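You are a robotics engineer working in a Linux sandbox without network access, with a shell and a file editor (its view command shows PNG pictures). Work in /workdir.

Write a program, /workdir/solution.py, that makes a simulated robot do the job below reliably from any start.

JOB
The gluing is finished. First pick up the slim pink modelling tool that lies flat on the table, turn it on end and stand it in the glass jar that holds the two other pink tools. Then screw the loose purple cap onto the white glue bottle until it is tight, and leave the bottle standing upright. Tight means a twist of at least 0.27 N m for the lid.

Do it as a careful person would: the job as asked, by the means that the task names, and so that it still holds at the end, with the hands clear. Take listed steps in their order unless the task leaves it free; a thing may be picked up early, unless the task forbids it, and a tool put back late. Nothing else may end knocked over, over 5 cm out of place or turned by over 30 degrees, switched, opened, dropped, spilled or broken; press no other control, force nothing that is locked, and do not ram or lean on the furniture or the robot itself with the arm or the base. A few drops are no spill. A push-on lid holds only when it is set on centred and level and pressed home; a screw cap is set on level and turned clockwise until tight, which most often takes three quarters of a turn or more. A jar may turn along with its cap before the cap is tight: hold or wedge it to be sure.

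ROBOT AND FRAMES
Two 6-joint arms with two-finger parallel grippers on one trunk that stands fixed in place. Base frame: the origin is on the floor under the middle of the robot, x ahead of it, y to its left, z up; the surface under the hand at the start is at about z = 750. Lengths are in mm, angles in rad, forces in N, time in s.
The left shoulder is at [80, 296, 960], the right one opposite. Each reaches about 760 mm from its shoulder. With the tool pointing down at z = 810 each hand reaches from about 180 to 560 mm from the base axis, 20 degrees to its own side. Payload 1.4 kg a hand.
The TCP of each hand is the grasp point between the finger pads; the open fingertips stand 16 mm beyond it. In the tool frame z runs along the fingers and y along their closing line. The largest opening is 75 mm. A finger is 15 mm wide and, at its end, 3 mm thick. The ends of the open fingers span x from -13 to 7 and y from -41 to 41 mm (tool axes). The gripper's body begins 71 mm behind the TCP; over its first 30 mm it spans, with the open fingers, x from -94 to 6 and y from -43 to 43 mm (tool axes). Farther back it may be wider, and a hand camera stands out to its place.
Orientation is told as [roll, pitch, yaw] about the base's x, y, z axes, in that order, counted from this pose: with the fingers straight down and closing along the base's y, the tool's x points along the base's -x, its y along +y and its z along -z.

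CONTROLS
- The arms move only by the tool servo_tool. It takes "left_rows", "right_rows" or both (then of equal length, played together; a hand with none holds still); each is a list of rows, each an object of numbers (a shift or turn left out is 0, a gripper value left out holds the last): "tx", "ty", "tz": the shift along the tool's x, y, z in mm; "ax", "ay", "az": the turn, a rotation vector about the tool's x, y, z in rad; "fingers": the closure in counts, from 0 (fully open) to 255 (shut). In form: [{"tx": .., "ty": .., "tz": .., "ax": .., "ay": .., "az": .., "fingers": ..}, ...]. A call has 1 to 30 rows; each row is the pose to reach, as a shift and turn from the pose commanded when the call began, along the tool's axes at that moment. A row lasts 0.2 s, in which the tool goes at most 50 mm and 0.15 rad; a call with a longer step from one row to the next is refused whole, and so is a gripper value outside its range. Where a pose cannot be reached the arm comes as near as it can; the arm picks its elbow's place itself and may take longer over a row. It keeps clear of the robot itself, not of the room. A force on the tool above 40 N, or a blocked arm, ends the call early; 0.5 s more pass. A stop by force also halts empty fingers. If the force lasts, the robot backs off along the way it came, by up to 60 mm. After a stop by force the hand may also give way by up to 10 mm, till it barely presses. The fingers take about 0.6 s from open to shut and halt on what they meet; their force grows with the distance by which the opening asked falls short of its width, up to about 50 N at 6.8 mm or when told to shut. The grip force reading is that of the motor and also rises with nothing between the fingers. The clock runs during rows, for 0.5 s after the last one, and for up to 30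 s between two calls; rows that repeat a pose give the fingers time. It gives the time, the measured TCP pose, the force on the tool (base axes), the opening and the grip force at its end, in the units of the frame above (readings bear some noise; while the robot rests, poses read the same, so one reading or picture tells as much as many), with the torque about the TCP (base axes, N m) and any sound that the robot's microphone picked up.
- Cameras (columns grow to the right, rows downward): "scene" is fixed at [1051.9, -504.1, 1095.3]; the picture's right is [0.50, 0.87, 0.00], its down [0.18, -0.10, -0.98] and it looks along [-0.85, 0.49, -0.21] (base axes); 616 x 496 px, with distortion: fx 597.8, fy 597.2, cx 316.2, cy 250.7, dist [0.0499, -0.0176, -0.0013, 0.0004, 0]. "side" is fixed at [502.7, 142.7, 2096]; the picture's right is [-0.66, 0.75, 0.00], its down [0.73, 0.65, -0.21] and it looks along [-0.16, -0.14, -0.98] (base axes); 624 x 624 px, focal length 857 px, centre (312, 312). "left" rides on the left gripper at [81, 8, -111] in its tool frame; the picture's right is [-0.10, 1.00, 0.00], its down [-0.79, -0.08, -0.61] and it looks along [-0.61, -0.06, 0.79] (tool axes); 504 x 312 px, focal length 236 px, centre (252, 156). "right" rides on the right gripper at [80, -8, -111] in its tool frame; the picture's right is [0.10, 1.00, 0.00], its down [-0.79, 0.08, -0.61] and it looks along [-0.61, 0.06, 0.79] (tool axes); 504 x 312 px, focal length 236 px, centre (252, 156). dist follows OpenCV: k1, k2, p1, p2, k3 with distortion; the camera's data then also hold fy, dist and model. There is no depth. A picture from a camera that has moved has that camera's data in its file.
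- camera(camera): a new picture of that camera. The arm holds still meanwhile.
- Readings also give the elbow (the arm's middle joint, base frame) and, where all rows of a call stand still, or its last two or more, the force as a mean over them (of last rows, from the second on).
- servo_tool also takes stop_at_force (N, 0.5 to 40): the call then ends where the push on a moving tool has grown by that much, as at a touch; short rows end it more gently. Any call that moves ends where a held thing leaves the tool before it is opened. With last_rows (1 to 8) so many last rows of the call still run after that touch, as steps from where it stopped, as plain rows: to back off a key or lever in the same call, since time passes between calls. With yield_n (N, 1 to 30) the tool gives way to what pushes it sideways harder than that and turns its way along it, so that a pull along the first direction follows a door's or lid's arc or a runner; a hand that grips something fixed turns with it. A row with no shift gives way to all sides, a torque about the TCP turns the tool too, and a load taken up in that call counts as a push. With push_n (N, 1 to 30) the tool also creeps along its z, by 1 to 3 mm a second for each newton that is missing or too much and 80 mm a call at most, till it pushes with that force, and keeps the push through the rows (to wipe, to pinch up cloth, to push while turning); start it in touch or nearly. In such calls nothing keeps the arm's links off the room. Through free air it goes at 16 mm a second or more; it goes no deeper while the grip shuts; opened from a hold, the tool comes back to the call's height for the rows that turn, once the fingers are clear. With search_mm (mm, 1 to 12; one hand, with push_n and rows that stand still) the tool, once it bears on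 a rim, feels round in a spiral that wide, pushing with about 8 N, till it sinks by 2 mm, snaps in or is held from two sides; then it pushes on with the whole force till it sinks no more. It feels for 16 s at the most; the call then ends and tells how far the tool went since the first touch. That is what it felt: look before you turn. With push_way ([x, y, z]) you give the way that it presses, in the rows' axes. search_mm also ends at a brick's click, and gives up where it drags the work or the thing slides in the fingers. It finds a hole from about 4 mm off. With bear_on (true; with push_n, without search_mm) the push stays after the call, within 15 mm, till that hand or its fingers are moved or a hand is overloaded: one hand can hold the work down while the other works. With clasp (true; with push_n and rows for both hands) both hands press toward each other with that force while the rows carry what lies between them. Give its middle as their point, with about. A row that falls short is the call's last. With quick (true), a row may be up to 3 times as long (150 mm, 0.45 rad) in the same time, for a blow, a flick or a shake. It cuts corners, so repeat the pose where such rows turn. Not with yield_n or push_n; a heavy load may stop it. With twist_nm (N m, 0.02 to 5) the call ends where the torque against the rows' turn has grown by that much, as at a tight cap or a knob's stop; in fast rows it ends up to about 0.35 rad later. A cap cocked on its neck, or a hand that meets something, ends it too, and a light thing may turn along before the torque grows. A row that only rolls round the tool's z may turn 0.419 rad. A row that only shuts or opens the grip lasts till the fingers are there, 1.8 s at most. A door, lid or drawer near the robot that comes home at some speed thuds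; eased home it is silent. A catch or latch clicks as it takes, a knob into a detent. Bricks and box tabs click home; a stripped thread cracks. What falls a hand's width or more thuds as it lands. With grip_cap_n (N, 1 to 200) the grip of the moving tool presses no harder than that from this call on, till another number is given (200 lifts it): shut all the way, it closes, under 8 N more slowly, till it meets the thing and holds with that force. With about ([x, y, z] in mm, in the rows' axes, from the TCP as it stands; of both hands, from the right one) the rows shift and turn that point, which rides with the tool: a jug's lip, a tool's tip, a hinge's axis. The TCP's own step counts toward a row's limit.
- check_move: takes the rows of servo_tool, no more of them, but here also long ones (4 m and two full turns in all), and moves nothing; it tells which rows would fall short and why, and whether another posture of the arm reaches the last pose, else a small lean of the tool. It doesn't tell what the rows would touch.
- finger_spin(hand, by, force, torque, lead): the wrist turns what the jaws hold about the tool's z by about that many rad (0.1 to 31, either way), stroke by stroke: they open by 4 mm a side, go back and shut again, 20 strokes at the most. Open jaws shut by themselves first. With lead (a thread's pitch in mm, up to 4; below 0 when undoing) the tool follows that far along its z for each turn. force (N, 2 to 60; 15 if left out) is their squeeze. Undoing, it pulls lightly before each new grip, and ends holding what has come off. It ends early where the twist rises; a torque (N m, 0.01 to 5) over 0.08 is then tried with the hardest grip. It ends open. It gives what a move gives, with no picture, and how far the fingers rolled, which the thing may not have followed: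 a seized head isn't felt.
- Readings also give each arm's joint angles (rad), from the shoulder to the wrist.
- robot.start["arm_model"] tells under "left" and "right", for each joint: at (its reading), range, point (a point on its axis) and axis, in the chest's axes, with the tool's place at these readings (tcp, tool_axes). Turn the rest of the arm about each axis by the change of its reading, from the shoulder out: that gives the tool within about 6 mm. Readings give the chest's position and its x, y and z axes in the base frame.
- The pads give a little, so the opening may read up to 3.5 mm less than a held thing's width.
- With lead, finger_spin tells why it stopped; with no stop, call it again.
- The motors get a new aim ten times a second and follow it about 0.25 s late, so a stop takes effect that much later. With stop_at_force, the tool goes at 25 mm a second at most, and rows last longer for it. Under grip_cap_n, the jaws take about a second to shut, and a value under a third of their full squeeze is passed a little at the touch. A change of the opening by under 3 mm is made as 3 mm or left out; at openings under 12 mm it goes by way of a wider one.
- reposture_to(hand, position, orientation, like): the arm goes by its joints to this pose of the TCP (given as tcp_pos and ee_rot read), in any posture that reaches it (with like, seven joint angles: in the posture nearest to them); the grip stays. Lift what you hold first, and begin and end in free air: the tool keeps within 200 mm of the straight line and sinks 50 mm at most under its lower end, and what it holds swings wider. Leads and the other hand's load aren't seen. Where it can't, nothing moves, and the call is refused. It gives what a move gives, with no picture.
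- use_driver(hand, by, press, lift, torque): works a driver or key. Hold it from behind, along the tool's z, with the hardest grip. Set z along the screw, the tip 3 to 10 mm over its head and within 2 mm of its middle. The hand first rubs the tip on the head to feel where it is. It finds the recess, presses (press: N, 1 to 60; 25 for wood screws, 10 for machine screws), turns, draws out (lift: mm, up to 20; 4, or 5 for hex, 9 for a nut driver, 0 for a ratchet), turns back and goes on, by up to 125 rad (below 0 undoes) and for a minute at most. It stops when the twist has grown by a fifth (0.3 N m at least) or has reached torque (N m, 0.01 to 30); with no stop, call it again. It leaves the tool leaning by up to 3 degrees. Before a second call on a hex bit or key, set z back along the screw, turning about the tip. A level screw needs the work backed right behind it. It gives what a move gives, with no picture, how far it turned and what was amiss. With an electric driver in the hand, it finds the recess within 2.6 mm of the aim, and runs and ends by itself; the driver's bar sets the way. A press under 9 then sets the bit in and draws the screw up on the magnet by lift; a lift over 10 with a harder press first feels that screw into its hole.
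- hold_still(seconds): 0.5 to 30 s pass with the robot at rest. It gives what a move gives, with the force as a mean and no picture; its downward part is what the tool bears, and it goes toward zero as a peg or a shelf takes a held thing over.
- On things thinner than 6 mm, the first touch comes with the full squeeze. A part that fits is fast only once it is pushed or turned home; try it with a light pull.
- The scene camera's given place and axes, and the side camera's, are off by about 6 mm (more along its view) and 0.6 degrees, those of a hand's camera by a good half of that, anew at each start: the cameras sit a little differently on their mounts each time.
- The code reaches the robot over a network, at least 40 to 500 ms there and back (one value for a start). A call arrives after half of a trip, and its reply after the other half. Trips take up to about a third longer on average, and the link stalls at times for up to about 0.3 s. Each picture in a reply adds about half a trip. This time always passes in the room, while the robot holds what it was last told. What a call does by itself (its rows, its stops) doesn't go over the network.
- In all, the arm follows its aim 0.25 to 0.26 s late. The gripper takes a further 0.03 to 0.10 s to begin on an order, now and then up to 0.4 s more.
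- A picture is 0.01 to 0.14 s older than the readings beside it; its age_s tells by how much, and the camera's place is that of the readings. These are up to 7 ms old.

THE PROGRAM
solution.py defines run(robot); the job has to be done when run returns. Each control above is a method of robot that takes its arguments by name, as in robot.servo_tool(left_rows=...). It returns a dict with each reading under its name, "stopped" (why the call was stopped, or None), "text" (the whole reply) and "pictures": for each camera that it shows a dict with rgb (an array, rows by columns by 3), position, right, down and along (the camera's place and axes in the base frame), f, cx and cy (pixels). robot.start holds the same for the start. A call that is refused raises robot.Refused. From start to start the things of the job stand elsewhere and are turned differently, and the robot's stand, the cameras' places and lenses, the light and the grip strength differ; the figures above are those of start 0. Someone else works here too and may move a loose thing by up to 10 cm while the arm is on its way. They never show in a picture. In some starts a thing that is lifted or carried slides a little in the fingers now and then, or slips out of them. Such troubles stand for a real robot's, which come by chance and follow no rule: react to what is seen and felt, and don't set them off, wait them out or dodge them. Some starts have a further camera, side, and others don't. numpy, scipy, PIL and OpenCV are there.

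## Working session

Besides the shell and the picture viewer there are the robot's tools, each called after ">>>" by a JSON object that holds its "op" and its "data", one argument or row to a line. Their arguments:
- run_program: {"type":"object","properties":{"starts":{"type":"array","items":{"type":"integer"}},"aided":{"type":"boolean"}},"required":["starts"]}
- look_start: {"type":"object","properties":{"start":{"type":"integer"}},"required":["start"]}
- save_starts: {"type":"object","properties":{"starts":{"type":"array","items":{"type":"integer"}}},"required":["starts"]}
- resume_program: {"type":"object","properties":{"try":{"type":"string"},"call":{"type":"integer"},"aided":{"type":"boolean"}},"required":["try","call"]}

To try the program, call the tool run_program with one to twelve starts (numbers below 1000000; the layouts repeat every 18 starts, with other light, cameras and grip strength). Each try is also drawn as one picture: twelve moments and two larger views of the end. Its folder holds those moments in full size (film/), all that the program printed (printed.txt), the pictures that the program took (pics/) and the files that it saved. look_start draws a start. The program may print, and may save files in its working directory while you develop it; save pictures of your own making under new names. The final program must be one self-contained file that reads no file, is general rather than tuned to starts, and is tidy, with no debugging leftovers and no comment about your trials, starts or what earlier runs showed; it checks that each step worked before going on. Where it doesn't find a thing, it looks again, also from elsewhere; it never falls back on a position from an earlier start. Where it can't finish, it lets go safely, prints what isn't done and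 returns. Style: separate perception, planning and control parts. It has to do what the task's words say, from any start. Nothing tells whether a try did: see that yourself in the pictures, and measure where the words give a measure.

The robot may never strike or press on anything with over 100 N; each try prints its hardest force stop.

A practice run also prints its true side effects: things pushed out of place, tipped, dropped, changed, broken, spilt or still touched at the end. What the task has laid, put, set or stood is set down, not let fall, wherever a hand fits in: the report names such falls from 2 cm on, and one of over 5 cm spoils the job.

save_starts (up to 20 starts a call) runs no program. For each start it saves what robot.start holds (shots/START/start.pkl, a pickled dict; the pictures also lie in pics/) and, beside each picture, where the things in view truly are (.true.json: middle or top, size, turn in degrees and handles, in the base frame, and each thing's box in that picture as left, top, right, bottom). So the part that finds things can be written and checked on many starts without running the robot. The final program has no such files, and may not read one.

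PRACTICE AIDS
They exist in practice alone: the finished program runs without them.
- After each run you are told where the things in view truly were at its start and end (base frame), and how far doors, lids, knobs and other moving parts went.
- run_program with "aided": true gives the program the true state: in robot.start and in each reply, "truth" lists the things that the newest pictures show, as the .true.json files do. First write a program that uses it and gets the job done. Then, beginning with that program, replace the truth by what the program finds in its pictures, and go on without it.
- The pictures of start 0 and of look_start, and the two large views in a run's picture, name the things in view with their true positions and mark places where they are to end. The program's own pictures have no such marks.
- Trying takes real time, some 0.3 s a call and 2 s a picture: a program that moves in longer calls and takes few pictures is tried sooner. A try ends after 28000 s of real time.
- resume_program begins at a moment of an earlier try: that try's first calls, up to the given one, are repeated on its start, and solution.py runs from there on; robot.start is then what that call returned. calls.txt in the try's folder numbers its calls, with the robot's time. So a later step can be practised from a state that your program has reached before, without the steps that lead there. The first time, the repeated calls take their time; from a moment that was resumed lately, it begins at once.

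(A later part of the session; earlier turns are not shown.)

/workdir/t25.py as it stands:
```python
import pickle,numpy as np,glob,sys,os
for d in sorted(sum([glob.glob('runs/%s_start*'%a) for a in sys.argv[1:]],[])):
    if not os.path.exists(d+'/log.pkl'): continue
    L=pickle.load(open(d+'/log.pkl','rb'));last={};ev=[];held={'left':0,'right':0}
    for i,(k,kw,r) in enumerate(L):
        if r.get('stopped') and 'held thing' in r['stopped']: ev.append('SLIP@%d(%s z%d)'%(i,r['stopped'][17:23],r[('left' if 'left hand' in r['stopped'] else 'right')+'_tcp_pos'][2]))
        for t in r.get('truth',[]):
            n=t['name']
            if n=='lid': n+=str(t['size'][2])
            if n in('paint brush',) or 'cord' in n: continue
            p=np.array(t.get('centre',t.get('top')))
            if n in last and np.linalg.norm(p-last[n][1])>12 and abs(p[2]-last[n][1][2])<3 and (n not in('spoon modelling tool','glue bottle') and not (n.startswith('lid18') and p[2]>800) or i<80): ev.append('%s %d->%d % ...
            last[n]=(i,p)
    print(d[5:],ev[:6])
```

>>> {"op": "run_program", "data": {
  "starts": [100,101,102,103,104,105,106,107,108,109,112,113],
  "aided": true
}}

```text
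start 100: the program ran to its end; ended at 871 s after 439 calls; force stops 0; side effects: none; picture: runs/029_start100/film.png
truly, at the start (base frame, mm): spoon modelling tool middle [551.0, -53.0, 754.0], turned 78.0 degrees; tool jar top [590.0, 61.0, 756.0], turned 111.0 degrees; glue bottle middle [509.0, 195.0, 826.0], turned -123.0 degrees; paint brush middle [384.0, 150.0, 838.0], turned 91.0 degrees; paint brush middle [391.0, 194.0, 837.0], turned 90.0 degrees; paint brush middle [426.0, 165.0, 837.0], turned 90.0 degrees; brush cup middle [400.0, 170.0, 795.0], turned 90.0 degrees; banding wheel plate middle [435.0, 335.0, 800.0], turned to -0.0 degrees (shut 0.0, open 360.0); toothpick middle [345.0, 15.0, 751.0], turned 88.0 degrees; clear plastic bag middle [452.0, -232.0, 770.0]; lid middle [470.0, 110.0, 759.0], turned 90.0 degrees; white clay ball middle [447.0, -256.0, 772.0]; banding wheel middle [435.0, 335.0, 770.0], turned 90.0 degrees; magenta clay pendant middle [381.0, -5.0, 755.0], turned 108.0 degrees; pendant cord end middle [358.0, -31.0, 751.0]; ink pad lid middle [452.0, -625.0, 764.0], turned to -0.0 degrees (shut 0.0, open 175.0)
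truly, at the end (base frame, mm): spoon modelling tool middle [591.0, 50.0, 830.0], turned -14.0 degrees; tool jar top [590.0, 61.0, 756.0], turned 111.0 degrees; glue bottle middle [510.0, 197.0, 826.0], turned -125.0 degrees; banding wheel plate middle [435.0, 335.0, 800.0], turned to -0.0 degrees (shut 0.0, open 360.0); paint brush middle [391.0, 194.0, 837.0], turned 90.0 degrees; lid middle [510.0, 197.0, 898.0], turned 38.0 degrees; resin lamp middle [455.0, 560.0, 795.0], turned 90.0 degrees; banding wheel middle [435.0, 335.0, 770.0], turned 90.0 degrees; clear plastic bag middle [452.0, -232.0, 770.0]; paint brush middle [384.0, 150.0, 838.0], turned 91.0 degrees; paint brush middle [426.0, 165.0, 837.0], turned 90.0 degrees; lid middle [595.0, -210.0, 969.0], turned 130.0 degrees; white clay ball middle [447.0, -256.0, 772.0]; brush cup middle [400.0, 170.0, 795.0], turned 90.0 degrees; resin lamp drawer middle [492.0, 560.0, 774.0], slid to 0.0 (shut 0.0, open 100.0); ink pad lid middle [452.0, -625.0, 764.0], turned to -0.0 degrees (shut 0.0, open 175.0)
truly, parts that move: banding wheel plate turns from 0 (shut) to 360 (open) degrees: -0 at the start, -0 to -0 on the way, -0 at the end; ink pad lid turns from 0 (shut) to 175 (open) degrees: -0 at the start, -0 to -0 on the way, -0 at the end; resin lamp drawer slides from 0 (shut) to 100 (open) mm: 0 at the start, 0 to 0 on the way, 0 at the end; pink booklet cover turns from 0 (shut) to 178 (open) degrees: -0 at the start, -0 to -0 on the way, -0 at the end; resin lamp button slides from 0 (shut) to 2 (open) mm: -0 at the start, -0 to -0 on the way, -0 at the end
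cpu 145 []

start 101: the program ran to its end; ended at 918 s after 443 calls; force stops 0; side effects: none; picture: runs/029_start101/film.png
truly, at the start (base frame, mm): spoon modelling tool middle [501.0, -53.0, 754.0], turned 78.0 degrees; tool jar top [540.0, 61.0, 756.0], turned 111.0 degrees; glue bottle middle [468.0, 175.0, 826.0], turned 18.0 degrees; paint brush middle [334.0, 150.0, 838.0], turned 91.0 degrees; paint brush middle [341.0, 194.0, 837.0], turned 90.0 degrees; paint brush middle [376.0, 165.0, 837.0], turned 90.0 degrees; brush cup middle [350.0, 170.0, 795.0], turned 90.0 degrees; lid middle [420.0, 110.0, 759.0], turned 90.0 degrees; banding wheel plate middle [385.0, 335.0, 800.0], turned to -0.0 degrees (shut 0.0, open 360.0); toothpick middle [295.0, 15.0, 751.0], turned 88.0 degrees; clear plastic bag middle [402.0, -232.0, 770.0]; magenta clay pendant middle [331.0, -5.0, 755.0], turned 108.0 degrees; white clay ball middle [397.0, -256.0, 772.0]; pendant cord end middle [308.0, -31.0, 751.0]; banding wheel middle [385.0, 335.0, 770.0], turned 90.0 degrees; ball modelling tool middle [537.0, 66.0, 825.0], turned 116.0 degrees
truly, at the end (base frame, mm): spoon modelling tool middle [542.0, 50.0, 830.0], turned -10.0 degrees; tool jar top [540.0, 61.0, 756.0], turned 111.0 degrees; glue bottle middle [469.0, 176.0, 826.0], turned 15.0 degrees; banding wheel plate middle [385.0, 335.0, 800.0], turned to -0.0 degrees (shut 0.0, open 360.0); paint brush middle [341.0, 194.0, 837.0], turned 90.0 degrees; resin lamp middle [405.0, 560.0, 795.0], turned 90.0 degrees; banding wheel middle [385.0, 335.0, 770.0], turned 90.0 degrees; lid middle [469.0, 176.0, 898.0], turned 174.0 degrees; lid middle [545.0, -210.0, 969.0],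 turned 130.0 degrees; paint brush middle [376.0, 165.0, 837.0], turned 90.0 degrees; paint brush middle [334.0, 150.0, 838.0], turned 91.0 degrees; clear plastic bag middle [402.0, -232.0, 770.0]; white clay ball middle [397.0, -256.0, 772.0]; resin lamp drawer middle [442.0, 560.0, 774.0], slid to 0.0 (shut 0.0, open 100.0); brush cup middle [350.0, 170.0, 795.0], turned 90.0 degrees; resin pot lid middle [528.0, 441.0, 779.0], turned 90.0 degrees
truly, parts that move: banding wheel plate turns from 0 (shut) to 360 (open) degrees: -0 at the start, -0 to -0 on the way, -0 at the end; resin lamp drawer slides from 0 (shut) to 100 (open) mm: 0 at the start, 0 to 0 on the way, 0 at the end; pink booklet cover turns from 0 (shut) to 178 (open) degrees: -0 at the start, -0 to -0 on the way, -0 at the end; resin lamp button slides from 0 (shut) to 2 (open) mm: -0 at the start, -0 to -0 on the way, -0 at the end
cpu 142 []

start 102: the program ran to its end; ended at 853 s after 402 calls; force stops 0; side effects: none; picture: runs/029_start102/film.png
truly, at the start (base frame, mm): spoon modelling tool middle [501.0, -103.0, 754.0], turned 78.0 degrees; tool jar top [540.0, 11.0, 756.0], turned 111.0 degrees; glue bottle middle [450.0, 160.0, 826.0], turned -79.0 degrees; paint brush middle [341.0, 144.0, 837.0], turned 90.0 degrees; paint brush middle [334.0, 100.0, 838.0], turned 91.0 degrees; paint brush middle [376.0, 115.0, 837.0], turned 90.0 degrees; brush cup middle [350.0, 120.0, 795.0], turned 90.0 degrees; banding wheel plate middle [385.0, 285.0, 800.0], turned to -0.0 degrees (shut 0.0, open 360.0); clear plastic bag middle [402.0, -282.0, 770.0]; white clay ball middle [397.0, -306.0, 772.0]; lid middle [420.0, 60.0, 759.0], turned 90.0 degrees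; banding wheel middle [385.0, 285.0, 770.0], turned 90.0 degrees; lid middle [545.0, -260.0, 969.0], turned 130.0 degrees; toothpick middle [295.0, -35.0, 751.0], turned 88.0 degrees; magenta clay pendant middle [331.0, -55.0, 755.0], turned 108.0 degrees; yellow paint pot lid middle [535.0, 150.0, 779.0], turned 90.0 degrees
truly, at the end (base frame, mm): spoon modelling tool middle [545.0, 3.0, 830.0], turned 7.0 degrees; tool jar top [540.0, 11.0, 756.0], turned 111.0 degrees; glue bottle middle [446.0, 161.0, 826.0], turned -82.0 degrees; resin lamp middle [405.0, 510.0, 795.0], turned 90.0 degrees; lid middle [545.0, -260.0, 969.0], turned 130.0 degrees; banding wheel plate middle [385.0, 285.0, 800.0], turned to -0.0 degrees (shut 0.0, open 360.0); resin lamp button middle [440.0, 560.0, 843.0], slid to -0.0 (shut 0.0, open 2.0); clear plastic bag middle [402.0, -282.0, 770.0]; white clay ball middle [397.0, -306.0, 772.0]; lid middle [446.0, 161.0, 898.0], turned 32.0 degrees; banding wheel middle [385.0, 285.0, 770.0], turned 90.0 degrees; paint brush middle [341.0, 144.0, 837.0], turned 90.0 degrees; resin lamp drawer middle [442.0, 510.0, 774.0], slid to 0.0 (shut 0.0, open 100.0); water bottle middle [545.0, -260.0, 862.0], turned 130.0 degrees; resin pot lid middle [528.0, 391.0, 779.0], turned 90.0 degrees; paint brush middle [376.0, 115.0, 837.0], turned 90.0 degrees
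truly, parts that move: banding wheel plate turns from 0 (shut) to 360 (open) degrees: -0 at the start, -0 to -0 on the way, -0 at the end; resin lamp button slides from 0 (shut) to 2 (open) mm: -0 at the start, -0 to -0 on the way, -0 at the end; resin lamp drawer slides from 0 (shut) to 100 (open) mm: 0 at the start, 0 to 0 on the way, 0 at the end; pink booklet cover turns from 0 (shut) to 178 (open) degrees: -0 at the start, -0 to -0 on the way, -0 at the end
cpu 144 []

start 103: the program ran to its end; ended at 1477 s after 753 calls; force stops 0; side effects: none; picture: runs/029_start103/film.png
truly, at the start (base frame, mm): spoon modelling tool middle [501.0, -53.0, 754.0], turned 78.0 degrees; tool jar top [540.0, 61.0, 756.0], turned 111.0 degrees; glue bottle middle [458.0, 177.0, 826.0], turned 138.0 degrees; paint brush middle [341.0, 194.0, 837.0], turned 90.0 degrees; paint brush middle [333.0, 151.0, 838.0], turned 91.0 degrees; paint brush middle [375.0, 166.0, 837.0], turned 90.0 degrees; banding wheel plate middle [385.0, 335.0, 800.0], turned to -0.0 degrees (shut 0.0, open 360.0); brush cup middle [350.0, 170.0, 795.0], turned 90.0 degrees; banding wheel middle [385.0, 335.0, 770.0], turned 90.0 degrees; clear plastic bag middle [402.0, -232.0, 770.0]; lid middle [420.0, 110.0, 759.0], turned 90.0 degrees; white clay ball middle [397.0, -256.0, 772.0]; blue paint pot lid middle [522.0, 312.0, 779.0], turned 90.0 degrees; yellow paint pot lid middle [535.0, 200.0, 779.0], turned 90.0 degrees; lid middle [545.0, -210.0, 969.0], turned 130.0 degrees; blue paint pot middle [522.0, 312.0, 765.0], turned 90.0 degrees
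truly, at the end (base frame, mm): spoon modelling tool middle [542.0, 48.0, 831.0], turned -4.0 degrees; tool jar top [540.0, 61.0, 756.0], turned 112.0 degrees; glue bottle middle [449.0, 155.0, 826.0], turned 126.0 degrees; banding wheel plate middle [385.0, 335.0, 800.0], turned to -0.0 degrees (shut 0.0, open 360.0); paint brush middle [341.0, 194.0, 837.0], turned 90.0 degrees; resin lamp middle [405.0, 560.0, 795.0], turned 90.0 degrees; lid middle [545.0, -210.0, 969.0], turned 130.0 degrees; banding wheel middle [385.0, 335.0, 770.0], turned 90.0 degrees; resin lamp button middle [440.0, 610.0, 843.0], slid to -0.0 (shut 0.0, open 2.0); clear plastic bag middle [402.0, -232.0, 770.0]; lid middle [449.0, 155.0, 898.0], turned 174.0 degrees; paint brush middle [375.0, 166.0, 837.0], turned 90.0 degrees; white clay ball middle [397.0, -256.0, 772.0]; paint brush middle [333.0, 151.0, 838.0], turned 91.0 degrees; resin lamp drawer middle [442.0, 560.0, 774.0], slid to 0.0 (shut 0.0, open 100.0); resin pot lid middle [528.0, 441.0, 779.0], turned 90.0 degrees
truly, parts that move: banding wheel plate turns from 0 (shut) to 360 (open) degrees: -0 at the start, -0 to -0 on the way, -0 at the end; resin lamp button slides from 0 (shut) to 2 (open) mm: -0 at the start, -0 to -0 on the way, -0 at the end; resin lamp drawer slides from 0 (shut) to 100 (open) mm: 0 at the start, 0 to 0 on the way, 0 at the end; pink booklet cover turns from 0 (shut) to 178 (open) degrees: -0 at the start, -0 to -0 on the way, -0 at the end
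cpu 269 ['Setback: the right arm was stopped in row 7 (right hand): the held thing left the tool; th', 'Setback: the right arm was stopped in row 6 (right hand): the held thing left the tool; th', 'Setback: the left arm was stopped in row 2 (left hand): the held thing left the tool; the ', 'Setback: the cap is not in the left hand', 'Setback: the left arm was stopped in row 7 (left hand): the held thing left the tool; the ']

start 104: the program ran to its end; ended at 1102 s after 507 calls; force stops 0; side effects: none; picture: runs/029_start104/film.png
truly, at the start (base frame, mm): spoon modelling tool middle [501.0, -53.0, 754.0], turned 78.0 degrees; tool jar top [540.0, 61.0, 756.0], turned 111.0 degrees; glue bottle middle [460.0, 193.0, 826.0], turned -124.0 degrees; paint brush middle [334.0, 150.0, 838.0], turned 91.0 degrees; paint brush middle [341.0, 194.0, 837.0], turned 90.0 degrees; paint brush middle [376.0, 165.0, 837.0], turned 90.0 degrees; brush cup middle [350.0, 170.0, 795.0], turned 90.0 degrees; lid middle [420.0, 110.0, 759.0], turned 90.0 degrees; banding wheel plate middle [385.0, 335.0, 800.0], turned to -0.0 degrees (shut 0.0, open 360.0); toothpick middle [295.0, 15.0, 751.0], turned 88.0 degrees; clear plastic bag middle [402.0, -232.0, 770.0]; white clay ball middle [397.0, -256.0, 772.0]; magenta clay pendant middle [331.0, -5.0, 755.0], turned 108.0 degrees; banding wheel middle [385.0, 335.0, 770.0], turned 90.0 degrees; pendant cord end middle [308.0, -31.0, 751.0]; ball modelling tool middle [537.0, 66.0, 825.0], turned 116.0 degrees
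truly, at the end (base frame, mm): spoon modelling tool middle [545.0, 52.0, 830.0], turned 6.0 degrees; tool jar top [540.0, 61.0, 756.0], turned 111.0 degrees; glue bottle middle [460.0, 194.0, 826.0], turned -124.0 degrees; banding wheel plate middle [385.0, 335.0, 800.0], turned to -0.0 degrees (shut 0.0, open 360.0); paint brush middle [341.0, 194.0, 837.0], turned 90.0 degrees; lid middle [545.0, -210.0, 969.0], turned 130.0 degrees; lid middle [460.0, 194.0, 898.0], turned 38.0 degrees; resin lamp middle [405.0, 560.0, 795.0], turned 90.0 degrees; banding wheel middle [385.0, 335.0, 770.0], turned 90.0 degrees; clear plastic bag middle [402.0, -232.0, 770.0]; resin lamp button middle [440.0, 610.0, 843.0], slid to -0.0 (shut 0.0, open 2.0); white clay ball middle [397.0, -256.0, 772.0]; paint brush middle [376.0, 165.0, 837.0], turned 90.0 degrees; paint brush middle [334.0, 150.0, 838.0], turned 91.0 degrees; resin lamp drawer middle [442.0, 560.0, 774.0], slid to 0.0 (shut 0.0, open 100.0); brush cup middle [350.0, 170.0, 795.0], turned 90.0 degrees
truly, parts that move: banding wheel plate turns from 0 (shut) to 360 (open) degrees: -0 at the start, -0 to -0 on the way, -0 at the end; resin lamp button slides from 0 (shut) to 2 (open) mm: -0 at the start, -0 to -0 on the way, -0 at the end; resin lamp drawer slides from 0 (shut) to 100 (open) mm: 0 at the start, 0 to 0 on the way, 0 at the end; pink booklet cover turns from 0 (shut) to 178 (open) degrees: -0 at the start, -0 to -0 on the way, -0 at the end
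cpu 175 ['Setback: the left arm was stopped in row 5 (left hand): the held thing left the tool; the ']

start 105: the program ran to its end; ended at 1635 s after 846 calls; force stops 0; side effects: none; picture: runs/029_start105/film.png
truly, at the start (base frame, mm): spoon modelling tool middle [501.0, -153.0, 754.0], turned 78.0 degrees; tool jar top [540.0, -39.0, 756.0], turned 111.0 degrees; glue bottle middle [462.0, 91.0, 826.0], turned -135.0 degrees; paint brush middle [341.0, 94.0, 837.0], turned 90.0 degrees; paint brush middle [334.0, 51.0, 838.0], turned 91.0 degrees; paint brush middle [376.0, 66.0, 837.0], turned 90.0 degrees; brush cup middle [350.0, 70.0, 795.0], turned 90.0 degrees; banding wheel plate middle [385.0, 235.0, 800.0], turned to -0.0 degrees (shut 0.0, open 360.0); clear plastic bag middle [402.0, -332.0, 770.0]; white clay ball middle [397.0, -356.0, 772.0]; lid middle [420.0, 10.0, 759.0], turned 90.0 degrees; lid middle [545.0, -310.0, 969.0], turned 130.0 degrees; yellow paint pot lid middle [535.0, 100.0, 779.0], turned 90.0 degrees; blue paint pot lid middle [522.0, 212.0, 779.0], turned 90.0 degrees; toothpick middle [295.0, -85.0, 751.0], turned 88.0 degrees; ball modelling tool middle [537.0, -34.0, 825.0], turned 116.0 degrees
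truly, at the end (base frame, mm): spoon modelling tool middle [537.0, -54.0, 834.0], turned -48.0 degrees; tool jar top [539.0, -38.0, 756.0], turned 112.0 degrees; glue bottle middle [460.0, 89.0, 826.0], turned -137.0 degrees; lid middle [545.0, -310.0, 969.0], turned 130.0 degrees; resin lamp middle [405.0, 460.0, 795.0], turned 90.0 degrees; resin lamp button middle [440.0, 510.0, 843.0], slid to -0.0 (shut 0.0, open 2.0); clear plastic bag middle [402.0, -332.0, 770.0]; white clay ball middle [397.0, -356.0, 772.0]; banding wheel plate middle [385.0, 235.0, 800.0], turned to -0.0 degrees (shut 0.0, open 360.0); resin lamp drawer middle [442.0, 460.0, 774.0], slid to 0.0 (shut 0.0, open 100.0); water bottle middle [545.0, -310.0, 862.0], turned 130.0 degrees; pink booklet cover middle [336.0, -239.0, 753.0], turned to -0.0 degrees (shut 0.0, open 178.0); banding wheel middle [385.0, 235.0, 770.0], turned 90.0 degrees; pink booklet middle [335.0, -238.0, 751.0], turned -75.0 degrees; resin pot lid middle [528.0, 341.0, 779.0], turned 90.0 degrees; paint brush middle [341.0, 94.0, 837.0], turned 90.0 degrees
truly, parts that move: banding wheel plate turns from 0 (shut) to 360 (open) degrees: -0 at the start, -0 to -0 on the way, -0 at the end; resin lamp drawer slides from 0 (shut) to 100 (open) mm: 0 at the start, 0 to 0 on the way, 0 at the end; pink booklet cover turns from 0 (shut) to 178 (open) degrees: -0 at the start, -0 to -0 on the way, -0 at the end; resin lamp button slides from 0 (shut) to 2 (open) mm: -0 at the start, -0 to -0 on the way, -0 at the end
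cpu 210 ['Setback: the right arm was stopped in row 6 (right hand): the held thing left the tool; th', 'Setback: the cap does not go over the neck']

start 106: the program ran to its end; ended at 1070 s after 499 calls; force stops 0; side effects: none; picture: runs/029_start106/film.png
truly, at the start (base frame, mm): spoon modelling tool middle [501.0, -53.0, 754.0], turned 78.0 degrees; tool jar top [540.0, 61.0, 756.0], turned 111.0 degrees; glue bottle middle [461.0, 190.0, 826.0], turned -35.0 degrees; paint brush middle [333.0, 151.0, 838.0], turned 91.0 degrees; paint brush middle [341.0, 194.0, 837.0], turned 90.0 degrees; paint brush middle [375.0, 166.0, 837.0], turned 90.0 degrees; brush cup middle [350.0, 170.0, 795.0], turned 90.0 degrees; banding wheel plate middle [385.0, 335.0, 800.0], turned to -0.0 degrees (shut 0.0, open 360.0); lid middle [420.0, 110.0, 759.0], turned 90.0 degrees; clear plastic bag middle [402.0, -232.0, 770.0]; white clay ball middle [397.0, -256.0, 772.0]; toothpick middle [295.0, 15.0, 751.0], turned 88.0 degrees; banding wheel middle [385.0, 335.0, 770.0], turned 90.0 degrees; magenta clay pendant middle [331.0, -5.0, 755.0], turned 108.0 degrees; lid middle [545.0, -210.0, 969.0], turned 130.0 degrees; pendant cord end middle [308.0, -31.0, 751.0]
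truly, at the end (base frame, mm): spoon modelling tool middle [540.0, 49.0, 831.0], turned -18.0 degrees; tool jar top [540.0, 61.0, 756.0], turned 111.0 degrees; glue bottle middle [459.0, 191.0, 826.0], turned -35.0 degrees; banding wheel plate middle [385.0, 335.0, 800.0], turned to -0.0 degrees (shut 0.0, open 360.0); paint brush middle [341.0, 194.0, 837.0], turned 90.0 degrees; lid middle [459.0, 191.0, 898.0], turned 52.0 degrees; resin lamp middle [405.0, 560.0, 795.0], turned 90.0 degrees; lid middle [545.0, -210.0, 969.0], turned 130.0 degrees; banding wheel middle [385.0, 335.0, 770.0], turned 90.0 degrees; resin lamp button middle [440.0, 610.0, 843.0], slid to -0.0 (shut 0.0, open 2.0); clear plastic bag middle [402.0, -232.0, 770.0]; paint brush middle [375.0, 166.0, 837.0], turned 90.0 degrees; paint brush middle [333.0, 151.0, 838.0], turned 91.0 degrees; white clay ball middle [397.0, -256.0, 772.0]; resin lamp drawer middle [442.0, 560.0, 774.0], slid to 0.0 (shut 0.0, open 100.0); resin pot lid middle [528.0, 441.0, 779.0], turned 90.0 degrees
truly, parts that move: banding wheel plate turns from 0 (shut) to 360 (open) degrees: -0 at the start, -0 to -0 on the way, -0 at the end; resin lamp button slides from 0 (shut) to 2 (open) mm: -0 at the start, -0 to -0 on the way, -0 at the end; resin lamp drawer slides from 0 (shut) to 100 (open) mm: 0 at the start, 0 to 0 on the way, 0 at the end; pink booklet cover turns from 0 (shut) to 178 (open) degrees: -0 at the start, -0 to -0 on the way, -0 at the end
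cpu 176 ['Setback: the right arm was stopped in row 2 (right hand): the held thing left the tool; th']

start 107: the program ran to its end; ended at 1202 s after 542 calls; force stops 0; side effects: none; picture: runs/029_start107/film.png
truly, at the start (base frame, mm): spoon modelling tool middle [501.0, -103.0, 754.0], turned 78.0 degrees; tool jar top [540.0, 11.0, 756.0], turned 111.0 degrees; glue bottle middle [455.0, 168.0, 826.0], turned 157.0 degrees; paint brush middle [341.0, 144.0, 837.0], turned 90.0 degrees; paint brush middle [375.0, 116.0, 837.0], turned 90.0 degrees; paint brush middle [334.0, 101.0, 838.0], turned 91.0 degrees; banding wheel plate middle [385.0, 285.0, 800.0], turned to -0.0 degrees (shut 0.0, open 360.0); brush cup middle [350.0, 120.0, 795.0], turned 90.0 degrees; banding wheel middle [385.0, 285.0, 770.0], turned 90.0 degrees; clear plastic bag middle [402.0, -282.0, 770.0]; white clay ball middle [397.0, -306.0, 772.0]; blue paint pot lid middle [522.0, 262.0, 779.0], turned 90.0 degrees; lid middle [420.0, 60.0, 759.0], turned 90.0 degrees; blue paint pot middle [522.0, 262.0, 765.0], turned 90.0 degrees; yellow paint pot lid middle [535.0, 150.0, 779.0], turned 90.0 degrees; lid middle [545.0, -260.0, 969.0], turned 130.0 degrees
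truly, at the end (base frame, mm): spoon modelling tool middle [531.0, -5.0, 836.0], turned -89.0 degrees; tool jar top [540.0, 11.0, 756.0], turned 111.0 degrees; glue bottle middle [455.0, 172.0, 826.0], turned 154.0 degrees; resin lamp middle [405.0, 510.0, 795.0], turned 90.0 degrees; banding wheel plate middle [385.0, 285.0, 800.0], turned to -0.0 degrees (shut 0.0, open 360.0); lid middle [545.0, -260.0, 969.0], turned 130.0 degrees; lid middle [455.0, 172.0, 898.0], turned 38.0 degrees; clear plastic bag middle [402.0, -282.0, 770.0]; white clay ball middle [397.0, -306.0, 772.0]; banding wheel middle [385.0, 285.0, 770.0], turned 90.0 degrees; paint brush middle [341.0, 144.0, 837.0], turned 90.0 degrees; resin lamp drawer middle [442.0, 510.0, 774.0], slid to 0.0 (shut 0.0, open 100.0); resin pot lid middle [528.0, 391.0, 779.0], turned 90.0 degrees; paint brush middle [375.0, 116.0, 837.0], turned 90.0 degrees; water bottle middle [545.0, -260.0, 862.0], turned 130.0 degrees; paint brush middle [334.0, 101.0, 838.0], turned 91.0 degrees
truly, parts that move: banding wheel plate turns from 0 (shut) to 360 (open) degrees: -0 at the start, -0 to -0 on the way, -0 at the end; resin lamp button slides from 0 (shut) to 2 (open) mm: -0 at the start, -0 to -0 on the way, -0 at the end; resin lamp drawer slides from 0 (shut) to 100 (open) mm: 0 at the start, 0 to 0 on the way, 0 at the end; pink booklet cover turns from 0 (shut) to 178 (open) degrees: -0 at the start, -0 to -0 on the way, -0 at the end
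cpu 173 []

start 108: the program ran to its end; ended at 901 s after 488 calls; force stops 0; side effects: none; picture: runs/029_start108/film.png
truly, at the start (base frame, mm): spoon modelling tool middle [501.0, -53.0, 754.0], turned 78.0 degrees; tool jar top [540.0, 61.0, 756.0], turned 111.0 degrees; glue bottle middle [460.0, 236.0, 826.0], turned 96.0 degrees; paint brush middle [334.0, 150.0, 838.0], turned 91.0 degrees; paint brush middle [341.0, 194.0, 837.0], turned 90.0 degrees; paint brush middle [376.0, 165.0, 837.0], turned 90.0 degrees; brush cup middle [350.0, 170.0, 795.0], turned 90.0 degrees; banding wheel plate middle [385.0, 335.0, 800.0], turned to -0.0 degrees (shut 0.0, open 360.0); clear plastic bag middle [402.0, -232.0, 770.0]; lid middle [420.0, 110.0, 759.0], turned 90.0 degrees; white clay ball middle [397.0, -256.0, 772.0]; toothpick middle [295.0, 15.0, 751.0], turned 88.0 degrees; banding wheel middle [385.0, 335.0, 770.0], turned 90.0 degrees; lid middle [545.0, -210.0, 969.0], turned 130.0 degrees; magenta clay pendant middle [331.0, -5.0, 755.0], turned 108.0 degrees; ball modelling tool middle [537.0, 66.0, 825.0], turned 116.0 degrees
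truly, at the end (base frame, mm): spoon modelling tool middle [542.0, 51.0, 830.0], turned -11.0 degrees; tool jar top [539.0, 61.0, 756.0], turned 110.0 degrees; glue bottle middle [456.0, 235.0, 826.0], turned 94.0 degrees; lid middle [456.0, 235.0, 898.0], turned -175.0 degrees; banding wheel plate middle [385.0, 335.0, 800.0], turned to -0.0 degrees (shut 0.0, open 360.0); paint brush middle [341.0, 194.0, 837.0], turned 90.0 degrees; lid middle [545.0, -210.0, 969.0], turned 130.0 degrees; resin lamp middle [405.0, 560.0, 795.0], turned 90.0 degrees; banding wheel middle [385.0, 335.0, 770.0], turned 90.0 degrees; clear plastic bag middle [402.0, -232.0, 770.0]; paint brush middle [376.0, 165.0, 837.0], turned 90.0 degrees; white clay ball middle [397.0, -256.0, 772.0]; paint brush middle [334.0, 150.0, 838.0], turned 91.0 degrees; resin lamp drawer middle [442.0, 560.0, 774.0], slid to 0.0 (shut 0.0, open 100.0); resin pot lid middle [528.0, 441.0, 779.0], turned 90.0 degrees; brush cup middle [350.0, 170.0, 795.0], turned 90.0 degrees
truly, parts that move: banding wheel plate turns from 0 (shut) to 360 (open) degrees: -0 at the start, -0 to -0 on the way, -0 at the end; resin lamp drawer slides from 0 (shut) to 100 (open) mm: 0 at the start, 0 to 0 on the way, 0 at the end; pink booklet cover turns from 0 (shut) to 178 (open) degrees: -0 at the start, -0 to -0 on the way, -0 at the end; resin lamp button slides from 0 (shut) to 2 (open) mm: -0 at the start, -0 to -0 on the way, -0 at the end
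cpu 171 ['Setback: the left arm was stopped in row 7 (left hand): the held thing left the tool; the ']

start 109: the program ran to its end; ended at 825 s after 405 calls; force stops 0; side effects: none; picture: runs/029_start109/film.png
truly, at the start (base frame, mm): spoon modelling tool middle [451.0, -53.0, 754.0], turned 78.0 degrees; tool jar top [490.0, 61.0, 756.0], turned 111.0 degrees; glue bottle middle [392.0, 178.0, 826.0], turned 93.0 degrees; paint brush middle [291.0, 194.0, 837.0], turned 90.0 degrees; paint brush middle [326.0, 165.0, 837.0], turned 90.0 degrees; paint brush middle [284.0, 150.0, 838.0], turned 91.0 degrees; banding wheel plate middle [335.0, 335.0, 800.0], turned to -0.0 degrees (shut 0.0, open 360.0); brush cup middle [300.0, 170.0, 795.0], turned 90.0 degrees; banding wheel middle [335.0, 335.0, 770.0], turned 90.0 degrees; lid middle [495.0, -210.0, 969.0], turned 130.0 degrees; clear plastic bag middle [352.0, -232.0, 770.0]; white clay ball middle [347.0, -256.0, 772.0]; blue paint pot lid middle [472.0, 312.0, 779.0], turned 90.0 degrees; lid middle [370.0, 110.0, 759.0], turned 90.0 degrees; yellow paint pot lid middle [485.0, 200.0, 779.0], turned 90.0 degrees; blue paint pot middle [472.0, 312.0, 765.0], turned 90.0 degrees
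truly, at the end (base frame, mm): spoon modelling tool middle [472.0, 67.0, 836.0], turned 115.0 degrees; tool jar top [490.0, 62.0, 756.0], turned 111.0 degrees; glue bottle middle [393.0, 176.0, 826.0], turned 92.0 degrees; banding wheel plate middle [335.0, 335.0, 800.0], turned to -0.0 degrees (shut 0.0, open 360.0); lid middle [495.0, -210.0, 969.0], turned 130.0 degrees; lid middle [393.0, 176.0, 898.0], turned -28.0 degrees; paint brush middle [291.0, 194.0, 837.0], turned 90.0 degrees; resin lamp middle [355.0, 560.0, 795.0], turned 90.0 degrees; banding wheel middle [335.0, 335.0, 770.0], turned 90.0 degrees; resin lamp button middle [390.0, 610.0, 843.0], slid to -0.0 (shut 0.0, open 2.0); paint brush middle [326.0, 165.0, 837.0], turned 90.0 degrees; clear plastic bag middle [352.0, -232.0, 770.0]; white clay ball middle [347.0, -256.0, 772.0]; paint brush middle [284.0, 150.0, 838.0], turned 91.0 degrees; resin pot lid middle [478.0, 441.0, 779.0], turned 90.0 degrees; blue paint pot lid middle [472.0, 312.0, 779.0], turned 90.0 degrees
truly, parts that move: banding wheel plate turns from 0 (shut) to 360 (open) degrees: -0 at the start, -0 to -0 on the way, -0 at the end; resin lamp button slides from 0 (shut) to 2 (open) mm: -0 at the start, -0 to -0 on the way, -0 at the end; pink booklet cover turns from 0 (shut) to 178 (open) degrees: -0 at the start, -0 to -0 on the way, -0 at the end; resin lamp drawer slides from 0 (shut) to 100 (open) mm: 0 at the start, 0 to 0 on the way, 0 at the end
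cpu 145 []

start 112: the program ran to its end; ended at 766 s after 399 calls; force stops 0; side effects: none; picture: runs/029_start112/film.png
truly, at the start (base frame, mm): spoon modelling tool middle [451.0, -103.0, 754.0], turned 78.0 degrees; tool jar top [490.0, 11.0, 756.0], turned 111.0 degrees; glue bottle middle [415.0, 177.0, 826.0], turned -121.0 degrees; paint brush middle [291.0, 144.0, 837.0], turned 90.0 degrees; paint brush middle [325.0, 116.0, 837.0], turned 90.0 degrees; paint brush middle [284.0, 101.0, 838.0], turned 91.0 degrees; brush cup middle [300.0, 120.0, 795.0], turned 90.0 degrees; banding wheel plate middle [335.0, 285.0, 800.0], turned to -0.0 degrees (shut 0.0, open 360.0); lid middle [495.0, -260.0, 969.0], turned 130.0 degrees; clear plastic bag middle [352.0, -282.0, 770.0]; white clay ball middle [347.0, -306.0, 772.0]; banding wheel middle [335.0, 285.0, 770.0], turned 90.0 degrees; lid middle [370.0, 60.0, 759.0], turned 90.0 degrees; yellow paint pot lid middle [485.0, 150.0, 779.0], turned 90.0 degrees; blue paint pot lid middle [472.0, 262.0, 779.0], turned 90.0 degrees; water bottle middle [495.0, -260.0, 862.0], turned 130.0 degrees
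truly, at the end (base frame, mm): spoon modelling tool middle [487.0, -1.0, 831.0], turned -29.0 degrees; tool jar top [489.0, 12.0, 756.0], turned 112.0 degrees; glue bottle middle [416.0, 182.0, 826.0], turned -122.0 degrees; lid middle [495.0, -260.0, 969.0], turned 130.0 degrees; resin lamp middle [355.0, 510.0, 795.0], turned 90.0 degrees; resin lamp button middle [390.0, 560.0, 843.0], slid to -0.0 (shut 0.0, open 2.0); banding wheel plate middle [335.0, 285.0, 800.0], turned to -0.0 degrees (shut 0.0, open 360.0); lid middle [416.0, 182.0, 898.0], turned 38.0 degrees; clear plastic bag middle [352.0, -282.0, 770.0]; white clay ball middle [347.0, -306.0, 772.0]; resin lamp drawer middle [392.0, 510.0, 774.0], slid to 0.0 (shut 0.0, open 100.0); water bottle middle [495.0, -260.0, 862.0], turned 130.0 degrees; banding wheel middle [335.0, 285.0, 770.0], turned 90.0 degrees; resin pot lid middle [478.0, 391.0, 779.0], turned 90.0 degrees; paint brush middle [291.0, 144.0, 837.0], turned 90.0 degrees; resin pot middle [478.0, 391.0, 765.0], turned 90.0 degrees
truly, parts that move: banding wheel plate turns from 0 (shut) to 360 (open) degrees: -0 at the start, -0 to -0 on the way, -0 at the end; resin lamp drawer slides from 0 (shut) to 100 (open) mm: 0 at the start, 0 to 0 on the way, 0 at the end; pink booklet cover turns from 0 (shut) to 178 (open) degrees: -0 at the start, -0 to -0 on the way, -0 at the end; resin lamp button slides from 0 (shut) to 2 (open) mm: -0 at the start, -0 to -0 on the way, -0 at the end
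cpu 135 []

start 113: the program ran to its end; ended at 1061 s after 524 calls; force stops 0; side effects: none; picture: runs/029_start113/film.png
truly, at the start (base frame, mm): spoon modelling tool middle [551.0, -103.0, 754.0], turned 78.0 degrees; tool jar top [590.0, 11.0, 756.0], turned 111.0 degrees; glue bottle middle [492.0, 168.0, 826.0], turned 6.0 degrees; paint brush middle [391.0, 144.0, 837.0], turned 90.0 degrees; paint brush middle [384.0, 101.0, 838.0], turned 91.0 degrees; paint brush middle [425.0, 116.0, 837.0], turned 90.0 degrees; brush cup middle [400.0, 120.0, 795.0], turned 90.0 degrees; banding wheel plate middle [435.0, 285.0, 800.0], turned to -0.0 degrees (shut 0.0, open 360.0); clear plastic bag middle [452.0, -282.0, 770.0]; banding wheel middle [435.0, 285.0, 770.0], turned 90.0 degrees; white clay ball middle [447.0, -306.0, 772.0]; lid middle [470.0, 60.0, 759.0], turned 90.0 degrees; toothpick middle [345.0, -35.0, 751.0], turned 88.0 degrees; lid middle [595.0, -260.0, 969.0], turned 130.0 degrees; magenta clay pendant middle [381.0, -55.0, 755.0], turned 108.0 degrees; pink booklet cover middle [380.0, -189.0, 753.0], turned to -0.0 degrees (shut 0.0, open 178.0)
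truly, at the end (base frame, mm): spoon modelling tool middle [593.0, 3.0, 830.0], turned -8.0 degrees; tool jar top [590.0, 11.0, 756.0], turned 111.0 degrees; glue bottle middle [487.0, 170.0, 826.0], turned 6.0 degrees; resin lamp middle [455.0, 510.0, 795.0], turned 90.0 degrees; banding wheel plate middle [435.0, 285.0, 800.0], turned to -0.0 degrees (shut 0.0, open 360.0); resin lamp button middle [490.0, 560.0, 843.0], slid to -0.0 (shut 0.0, open 2.0); clear plastic bag middle [452.0, -282.0, 770.0]; lid middle [487.0, 170.0, 898.0], turned 42.0 degrees; lid middle [595.0, -260.0, 969.0], turned 130.0 degrees; white clay ball middle [447.0, -306.0, 772.0]; paint brush middle [391.0, 144.0, 837.0], turned 90.0 degrees; banding wheel middle [435.0, 285.0, 770.0], turned 90.0 degrees; resin lamp drawer middle [492.0, 510.0, 774.0], slid to 0.0 (shut 0.0, open 100.0); paint brush middle [425.0, 116.0, 837.0], turned 90.0 degrees; paint brush middle [384.0, 101.0, 838.0], turned 91.0 degrees; pink booklet cover middle [380.0, -189.0, 753.0], turned to -0.0 degrees (shut 0.0, open 178.0)
truly, parts that move: banding wheel plate turns from 0 (shut) to 360 (open) degrees: -0 at the start, -0 to -0 on the way, -0 at the end; pink booklet cover turns from 0 (shut) to 178 (open) degrees: -0 at the start, -0 to -0 on the way, -0 at the end; resin lamp button slides from 0 (shut) to 2 (open) mm: -0 at the start, -0 to -0 on the way, -0 at the end; resin lamp drawer slides from 0 (shut) to 100 (open) mm: 0 at the start, 0 to 0 on the way, 0 at the end
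cpu 170 ['Setback: the right arm was stopped in row 6 (right hand): the held thing left the tool; th']
```

```bash
cd /workdir; for s in 105 107; do echo == $s; grep -v ' tw ' runs/029_start$s/full.txt | awk '/ dab /{n++; if(n<=4||n%8==0)print; next}{if(n)print "  dabs",n; n=0; print}' | cut -c1-170 | sed -n '/pick/,/ run /p'; done; python3 t25.py 029
```

```text
== 105
269 pick [  0. -75.  70.]
273 cap [432.3   7.  750. ]
275 cap [432.2   6.9 750. ]
287 taken -0.47 28.8 [-0.4  0.  16.9]
294 over [ 1.2 -0.  16.9] [473.1  91.  902.5] glu[462,91,826]y-135t0 lid[469,116,930]y-128t1
299 rim [-5.1  1.6 -0.8]
300 dab [0. 0. 0.] [ 1.7 -0.3  0.4]
301 dab [1.2 0.  0. ] [ 1.7 -0.3  0.4]
302 dab [0.6 1.  0. ] [1.7 1.  0.1]
303 dab [-0.6  1.   0. ] [ 0.14 -0.48  0.01]
307 dab [2.4 0.  0. ] [ 3.8 -0.6  0.4]
315 dab [-0.3 -2.4  0. ] [ 0.4 -3.2  0.2]
323 dab [-1.4  3.3  0. ] [-1.1  2.7 -0.1]
331 dab [ 1.4 -3.3  0. ] [ 1.9 -3.   0.4]
  dabs 34
336 over [ 1.2 -0.  16.9] [473.2  91.3 901.8] glu[462,91,826]y-134t0 lid[472,118,928]y-131t1
340 rim [-6.3  2.2  0.5]
341 dab [0. 0. 0.] [ 2.2 -1.4 -0.1]
342 dab [1.2 0.  0. ] [ 2.7 -0.3 -0.3]
343 dab [0.6 1.  0. ] [ 2.2  0.9 -0.2]
344 dab [-0.6  1.   0. ] [ 0.26  0.2  -0.14]
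348 dab [2.4 0.  0. ] [ 3.9 -0.6 -0.3]
356 dab [-0.3 -2.4  0. ] [ 1.2 -2.6  0.1]
364 dab [-1.4  3.3  0. ] [-0.2  2.9 -0.3]
372 dab [ 1.4 -3.3  0. ] [ 1.9 -4.4 -0.3]
  dabs 34
379 over [ 1.1 -0.3 16.9] [473.   90.5 902.3] glu[462,91,826]y-134t0 lid[471,120,931]y-133t1
384 rim [-4.8  1.  -0.6]
385 dab [0. 0. 0.] [ 0.59 -0.35  0.34]
386 dab [1.2 0.  0. ] [ 0.82 -0.25  0.19]
387 dab [0.6 1.  0. ] [1.5 0.2 0.1]
388 dab [-0.6  1.   0. ] [ 0.09 -0.25  0.18]
392 dab [2.4 0.  0. ] [ 2.8 -0.9  0.4]
400 dab [-0.3 -2.4  0. ] [-0.3 -2.8 -2. ]
408 dab [-1.4  3.3  0. ] [-0.9  1.7  1.4]
416 dab [ 1.4 -3.3  0. ] [ 2.4 -3.9  1.9]
  dabs 34
Setback: the cap does not go over the neck
495 SURVEY None [546.  -38.6 862.5] [426.3  10.3 750. ] [471.1  88.1 902.6] False 521 [0.17 0.05 0.11 0.02 0.28 0.25 0.5 ]
495 pick [   0.  -85. -145.]
498 cap [430.    7.5 750. ]
502 cap [431.5   8.1 750. ]
513 taken -0.6 28.8 [-1.6  0.  18.2]
517 over [ 1.9 -0.5 18.2] [472.   87.8 902.4] glu[462,90,826]y-134t0 lid[440,75,931]y20t1
526 rim [ 6.1 -6.3 -0.5]
527 dab [0. 0. 0.] [ 2.  -1.4 -0. ]
528 dab [1.2 0.  0. ] [ 3.4 -2.5 -0.6]
529 dab [0.6 1.  0. ] [ 2.1 -1.4 -0.4]
530 dab [-0.6  1.   0. ] [ 0.71  0.   -0.7 ]
534 dab [2.4 0.  0. ] [ 4.3 -2.2 -0.4]
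542 dab [-0.3 -2.4  0. ] [ 2.  -3.3 -0.4]
550 dab [-1.4  3.3  0. ] [ 0.4  1.5 -0.5]
558 dab [ 1.4 -3.3  0. ] [ 3.5 -5.5 -0.5]
  dabs 34
564 over [-1.6  0.5 18.2] [471.2  86.1 901.9] glu[462,90,826]y-134t0 lid[439,73,931]y20t1
573 rim [ 3.6 -5.2 -0.4]
574 dab [0. 0. 0.] [ 0.7  -0.45  0.09]
575 dab [1.2 0.  0. ] [ 3.5 -0.7 -0.2]
576 dab [0.6 1.  0. ] [ 2.1 -0.6 -0.3]
577 dab [-0.6  1.   0. ] [ 1.9  1.2 -0.6]
581 dab [2.4 0.  0. ] [3.2 0.2 0. ]
589 dab [-0.3 -2.4  0. ] [ 1.6 -1.3 -0. ]
597 dab [-1.4  3.3  0. ] [ 1.   1.9 -0. ]
605 dab [ 1.4 -3.3  0. ] [ 1.4 -1.  -0.1]
  dabs 34
613 over [-1.   0.7 18.2] [472.9  87.8 901.5] glu[463,90,826]y-134t0 lid[440,74,929]y15t1
622 rim [ 6.4 -7.1  0.5]
623 dab [0. 0. 0.] [ 4.  -1.5  0.1]
624 dab [1.2 0.  0. ] [ 4.2 -2.6 -0.3]
625 dab [0.6 1.  0. ] [ 4.  -0.7 -0. ]
627 dab [-0.6  1.   0. ] [ 2.1 -1.7 -5. ]
632 dab [2.4 0.  0. ] [ 5.3 -1.4 -0.4]
  dabs 14
642 run 30.82 [ 10. -35. 105.]
== 107
185 pick [ -20. -105.  105.]
187 cap [432.6  63.9 750. ]
189 cap [433.2  64.  750. ]
195 taken -2.89 28.9 [-4.5  0.  19. ]
199 over [-3.7 -0.1 19.3] [464.7 170.7 900.1] glu[455,168,826]y157t0 lid[446,196,931]y-58t1
206 rim [-4.8 -1.2 -2.2]
207 dab [0. 0. 0.] [ 2.4 -1.7  0.5]
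208 dab [1.2 0.  0. ] [ 3.5 -1.7  0.5]
209 dab [0.6 1.  0. ] [ 3.1 -0.6  0.5]
210 dab [-0.6  1.   0. ] [ 1.2 -1.9  0.4]
214 dab [2.4 0.  0. ] [ 3.4 -1.   0.3]
222 dab [-0.3 -2.4  0. ] [ 2.  -5.1  0.4]
230 dab [-1.4  3.3  0. ] [ 4.2  1.8 -0.1]
238 dab [ 1.4 -3.3  0. ] [ 2.9 -3.7  0.2]
  dabs 34
243 over [-3.4  0.2 19.4] [466.5 172.4 897.9] glu[456,168,826]y157t0 lid[446,190,929]y-55t1
248 rim [-1.9 -3.  -0.1]
249 dab [0. 0. 0.] [ 4.5 -3.1  0.4]
253 dab [1.2 0.  0. ] [  1.9  -1.3 -11.2]
  dabs 2
254 run 19.67 [  0. -35. 105.]
029_start100 []
029_start101 []
029_start102 []
029_start103 ['SLIP@78((right z802)', 'SLIP@176((right z800)', 'SLIP@436((left  z923)', 'SLIP@682((left  z924)']
029_start104 ['SLIP@277((left  z925)']
029_start105 ['SLIP@82((right z841)']
029_start106 ['SLIP@78((right z778)']
029_start107 []
029_start108 ['SLIP@254((left  z933)']
029_start109 ['spoon modelling tool 77->78 [-19. -78.   0.]']
029_start112 []
029_start113 ['SLIP@83((right z802)']
```

```bash
cd /workdir && grep -v ' tw ' runs/029_start103/full.txt | awk '/ dab /{n++; next}{if(n)print "  dabs",n; n=0; print}' | cut -c1-150 | sed -n '/pick/,$p'; for d in runs/029* runs/027*; do echo -n "$(basename $d|cut -d_ -f2):$(grep -c ' dab ' $d/full.txt) "; done
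```

```text
341 pick [  0. -80. -80.]
346 cap [422.2 101.6 750. ]
352 cap [422.2 101.3 750. ]
363 taken -3.79 28.9 [-1.3  0.  18.6]
369 over [-3.8 -0.1 18.6] [459.2 168.1 899.2] glu[458,177,826]y138t0 lid[460,151,933]y90t1
375 rim [ 6.8  1.4 -1.4]
  dabs 6
386 run 21.02 [  0. -10. 105.]
391 capped [465.1 167.9 897.9] glu[460,176,826]y138t0 lid[460,176,900]y91t0
396 capped [465.  167.8 897.9] glu[460,176,826]y138t0 lid[460,176,900]y91t0
402 twist 0.09 [-3.8 -2.  -5.5] [-2.0, 1.2, 17.7]
406 capped [465.5 171.3 897.9] glu[462,178,826]y136t0 lid[462,178,899]y-15t0
414 twist 0.1 [-0.3 -0.7 -7. ] [0.8, -1.2, 18.6]
418 capped [465.6 171.8 897.9] glu[462,179,826]y135t0 lid[462,179,898]y-120t0
418 tighten [-24. -60.   0.] [12.3 14.3 12.3] [ 61.2 -30.   80.   30. ]
424 capped [464.1 172.5 897.9] glu[462,179,826]y135t0 lid[462,179,898]y-120t0
427 capped [465.  172.7 897.9] glu[462,179,826]y135t0 lid[462,179,898]y-120t0
Setback: the left arm was stopped in row 2 (left hand): the held thing left the tool; the commanded pose is now the measured one
507 SURVEY None [538.4  54.8 863.6] None [470.  173.1 902.8] True 504 [0.29 0.05 0.14 0.02 0.31 0.22 0.67]
507 tighten [-36. -84.   0.] [17.2 13.  13. ] [ 60.1 -20.   75.   30. ]
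509 capped [472.2 171.  902.8] glu[471,179,826]y132t0 lid[471,179,898]y-122t0
515 capped [472.3 171.1 902.8] glu[471,179,826]y132t0 lid[471,179,898]y-122t0
540 carried [ 1.6 -0.6  0.1]
543 band [ 8.7 14.5  1.6]
551 held 52.1 [-1.1 -0.8 -1.6]
Setback: the cap is not in the left hand
658 SURVEY None [538.2  55.  863.9] None [428.1  95.  902.9] True 454 [0.25 0.06 0.14 0.02 0.31 0.22 0.65]
658 tighten [0. 0. 0.] [17.3 13.6 13.6] [ 47. -20.  60.  20.]
662 capped [429.4  94.  902.9] glu[428,101,826]y127t0 lid[428,101,898]y175t0
666 capped [429.3  93.1 902.9] glu[428,101,826]y127t0 lid[428,101,898]y175t0
Setback: the left arm was stopped in row 7 (left hand): the held thing left the tool; the commanded pose is now the measured one
753 SURVEY None [538.7  54.9 863.5] None [448.8 148.7 902.9] True 634 [0.26 0.05 0.16 0.02 0.31 0.21 0.66]
{'tool': [0.95, 0.94, 0.96, 0.96, 0.97, 0.97, 0.97, 0.96, 0.92], 'jar': [0.74], 'cap': [0.71, 0.62, 0.58], 'bottle': [0.69], 'capped bottle': [0.38, 0
start100:7 start101:28 start102:3 start103:6 start104:10 start105:184 start106:4 start107:36 start108:2 start109:11 start112:3 start113:12 start21:2 start22:55 start23:4 start25:29 start26:1 start28:7 start33:3 start8:2 
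```

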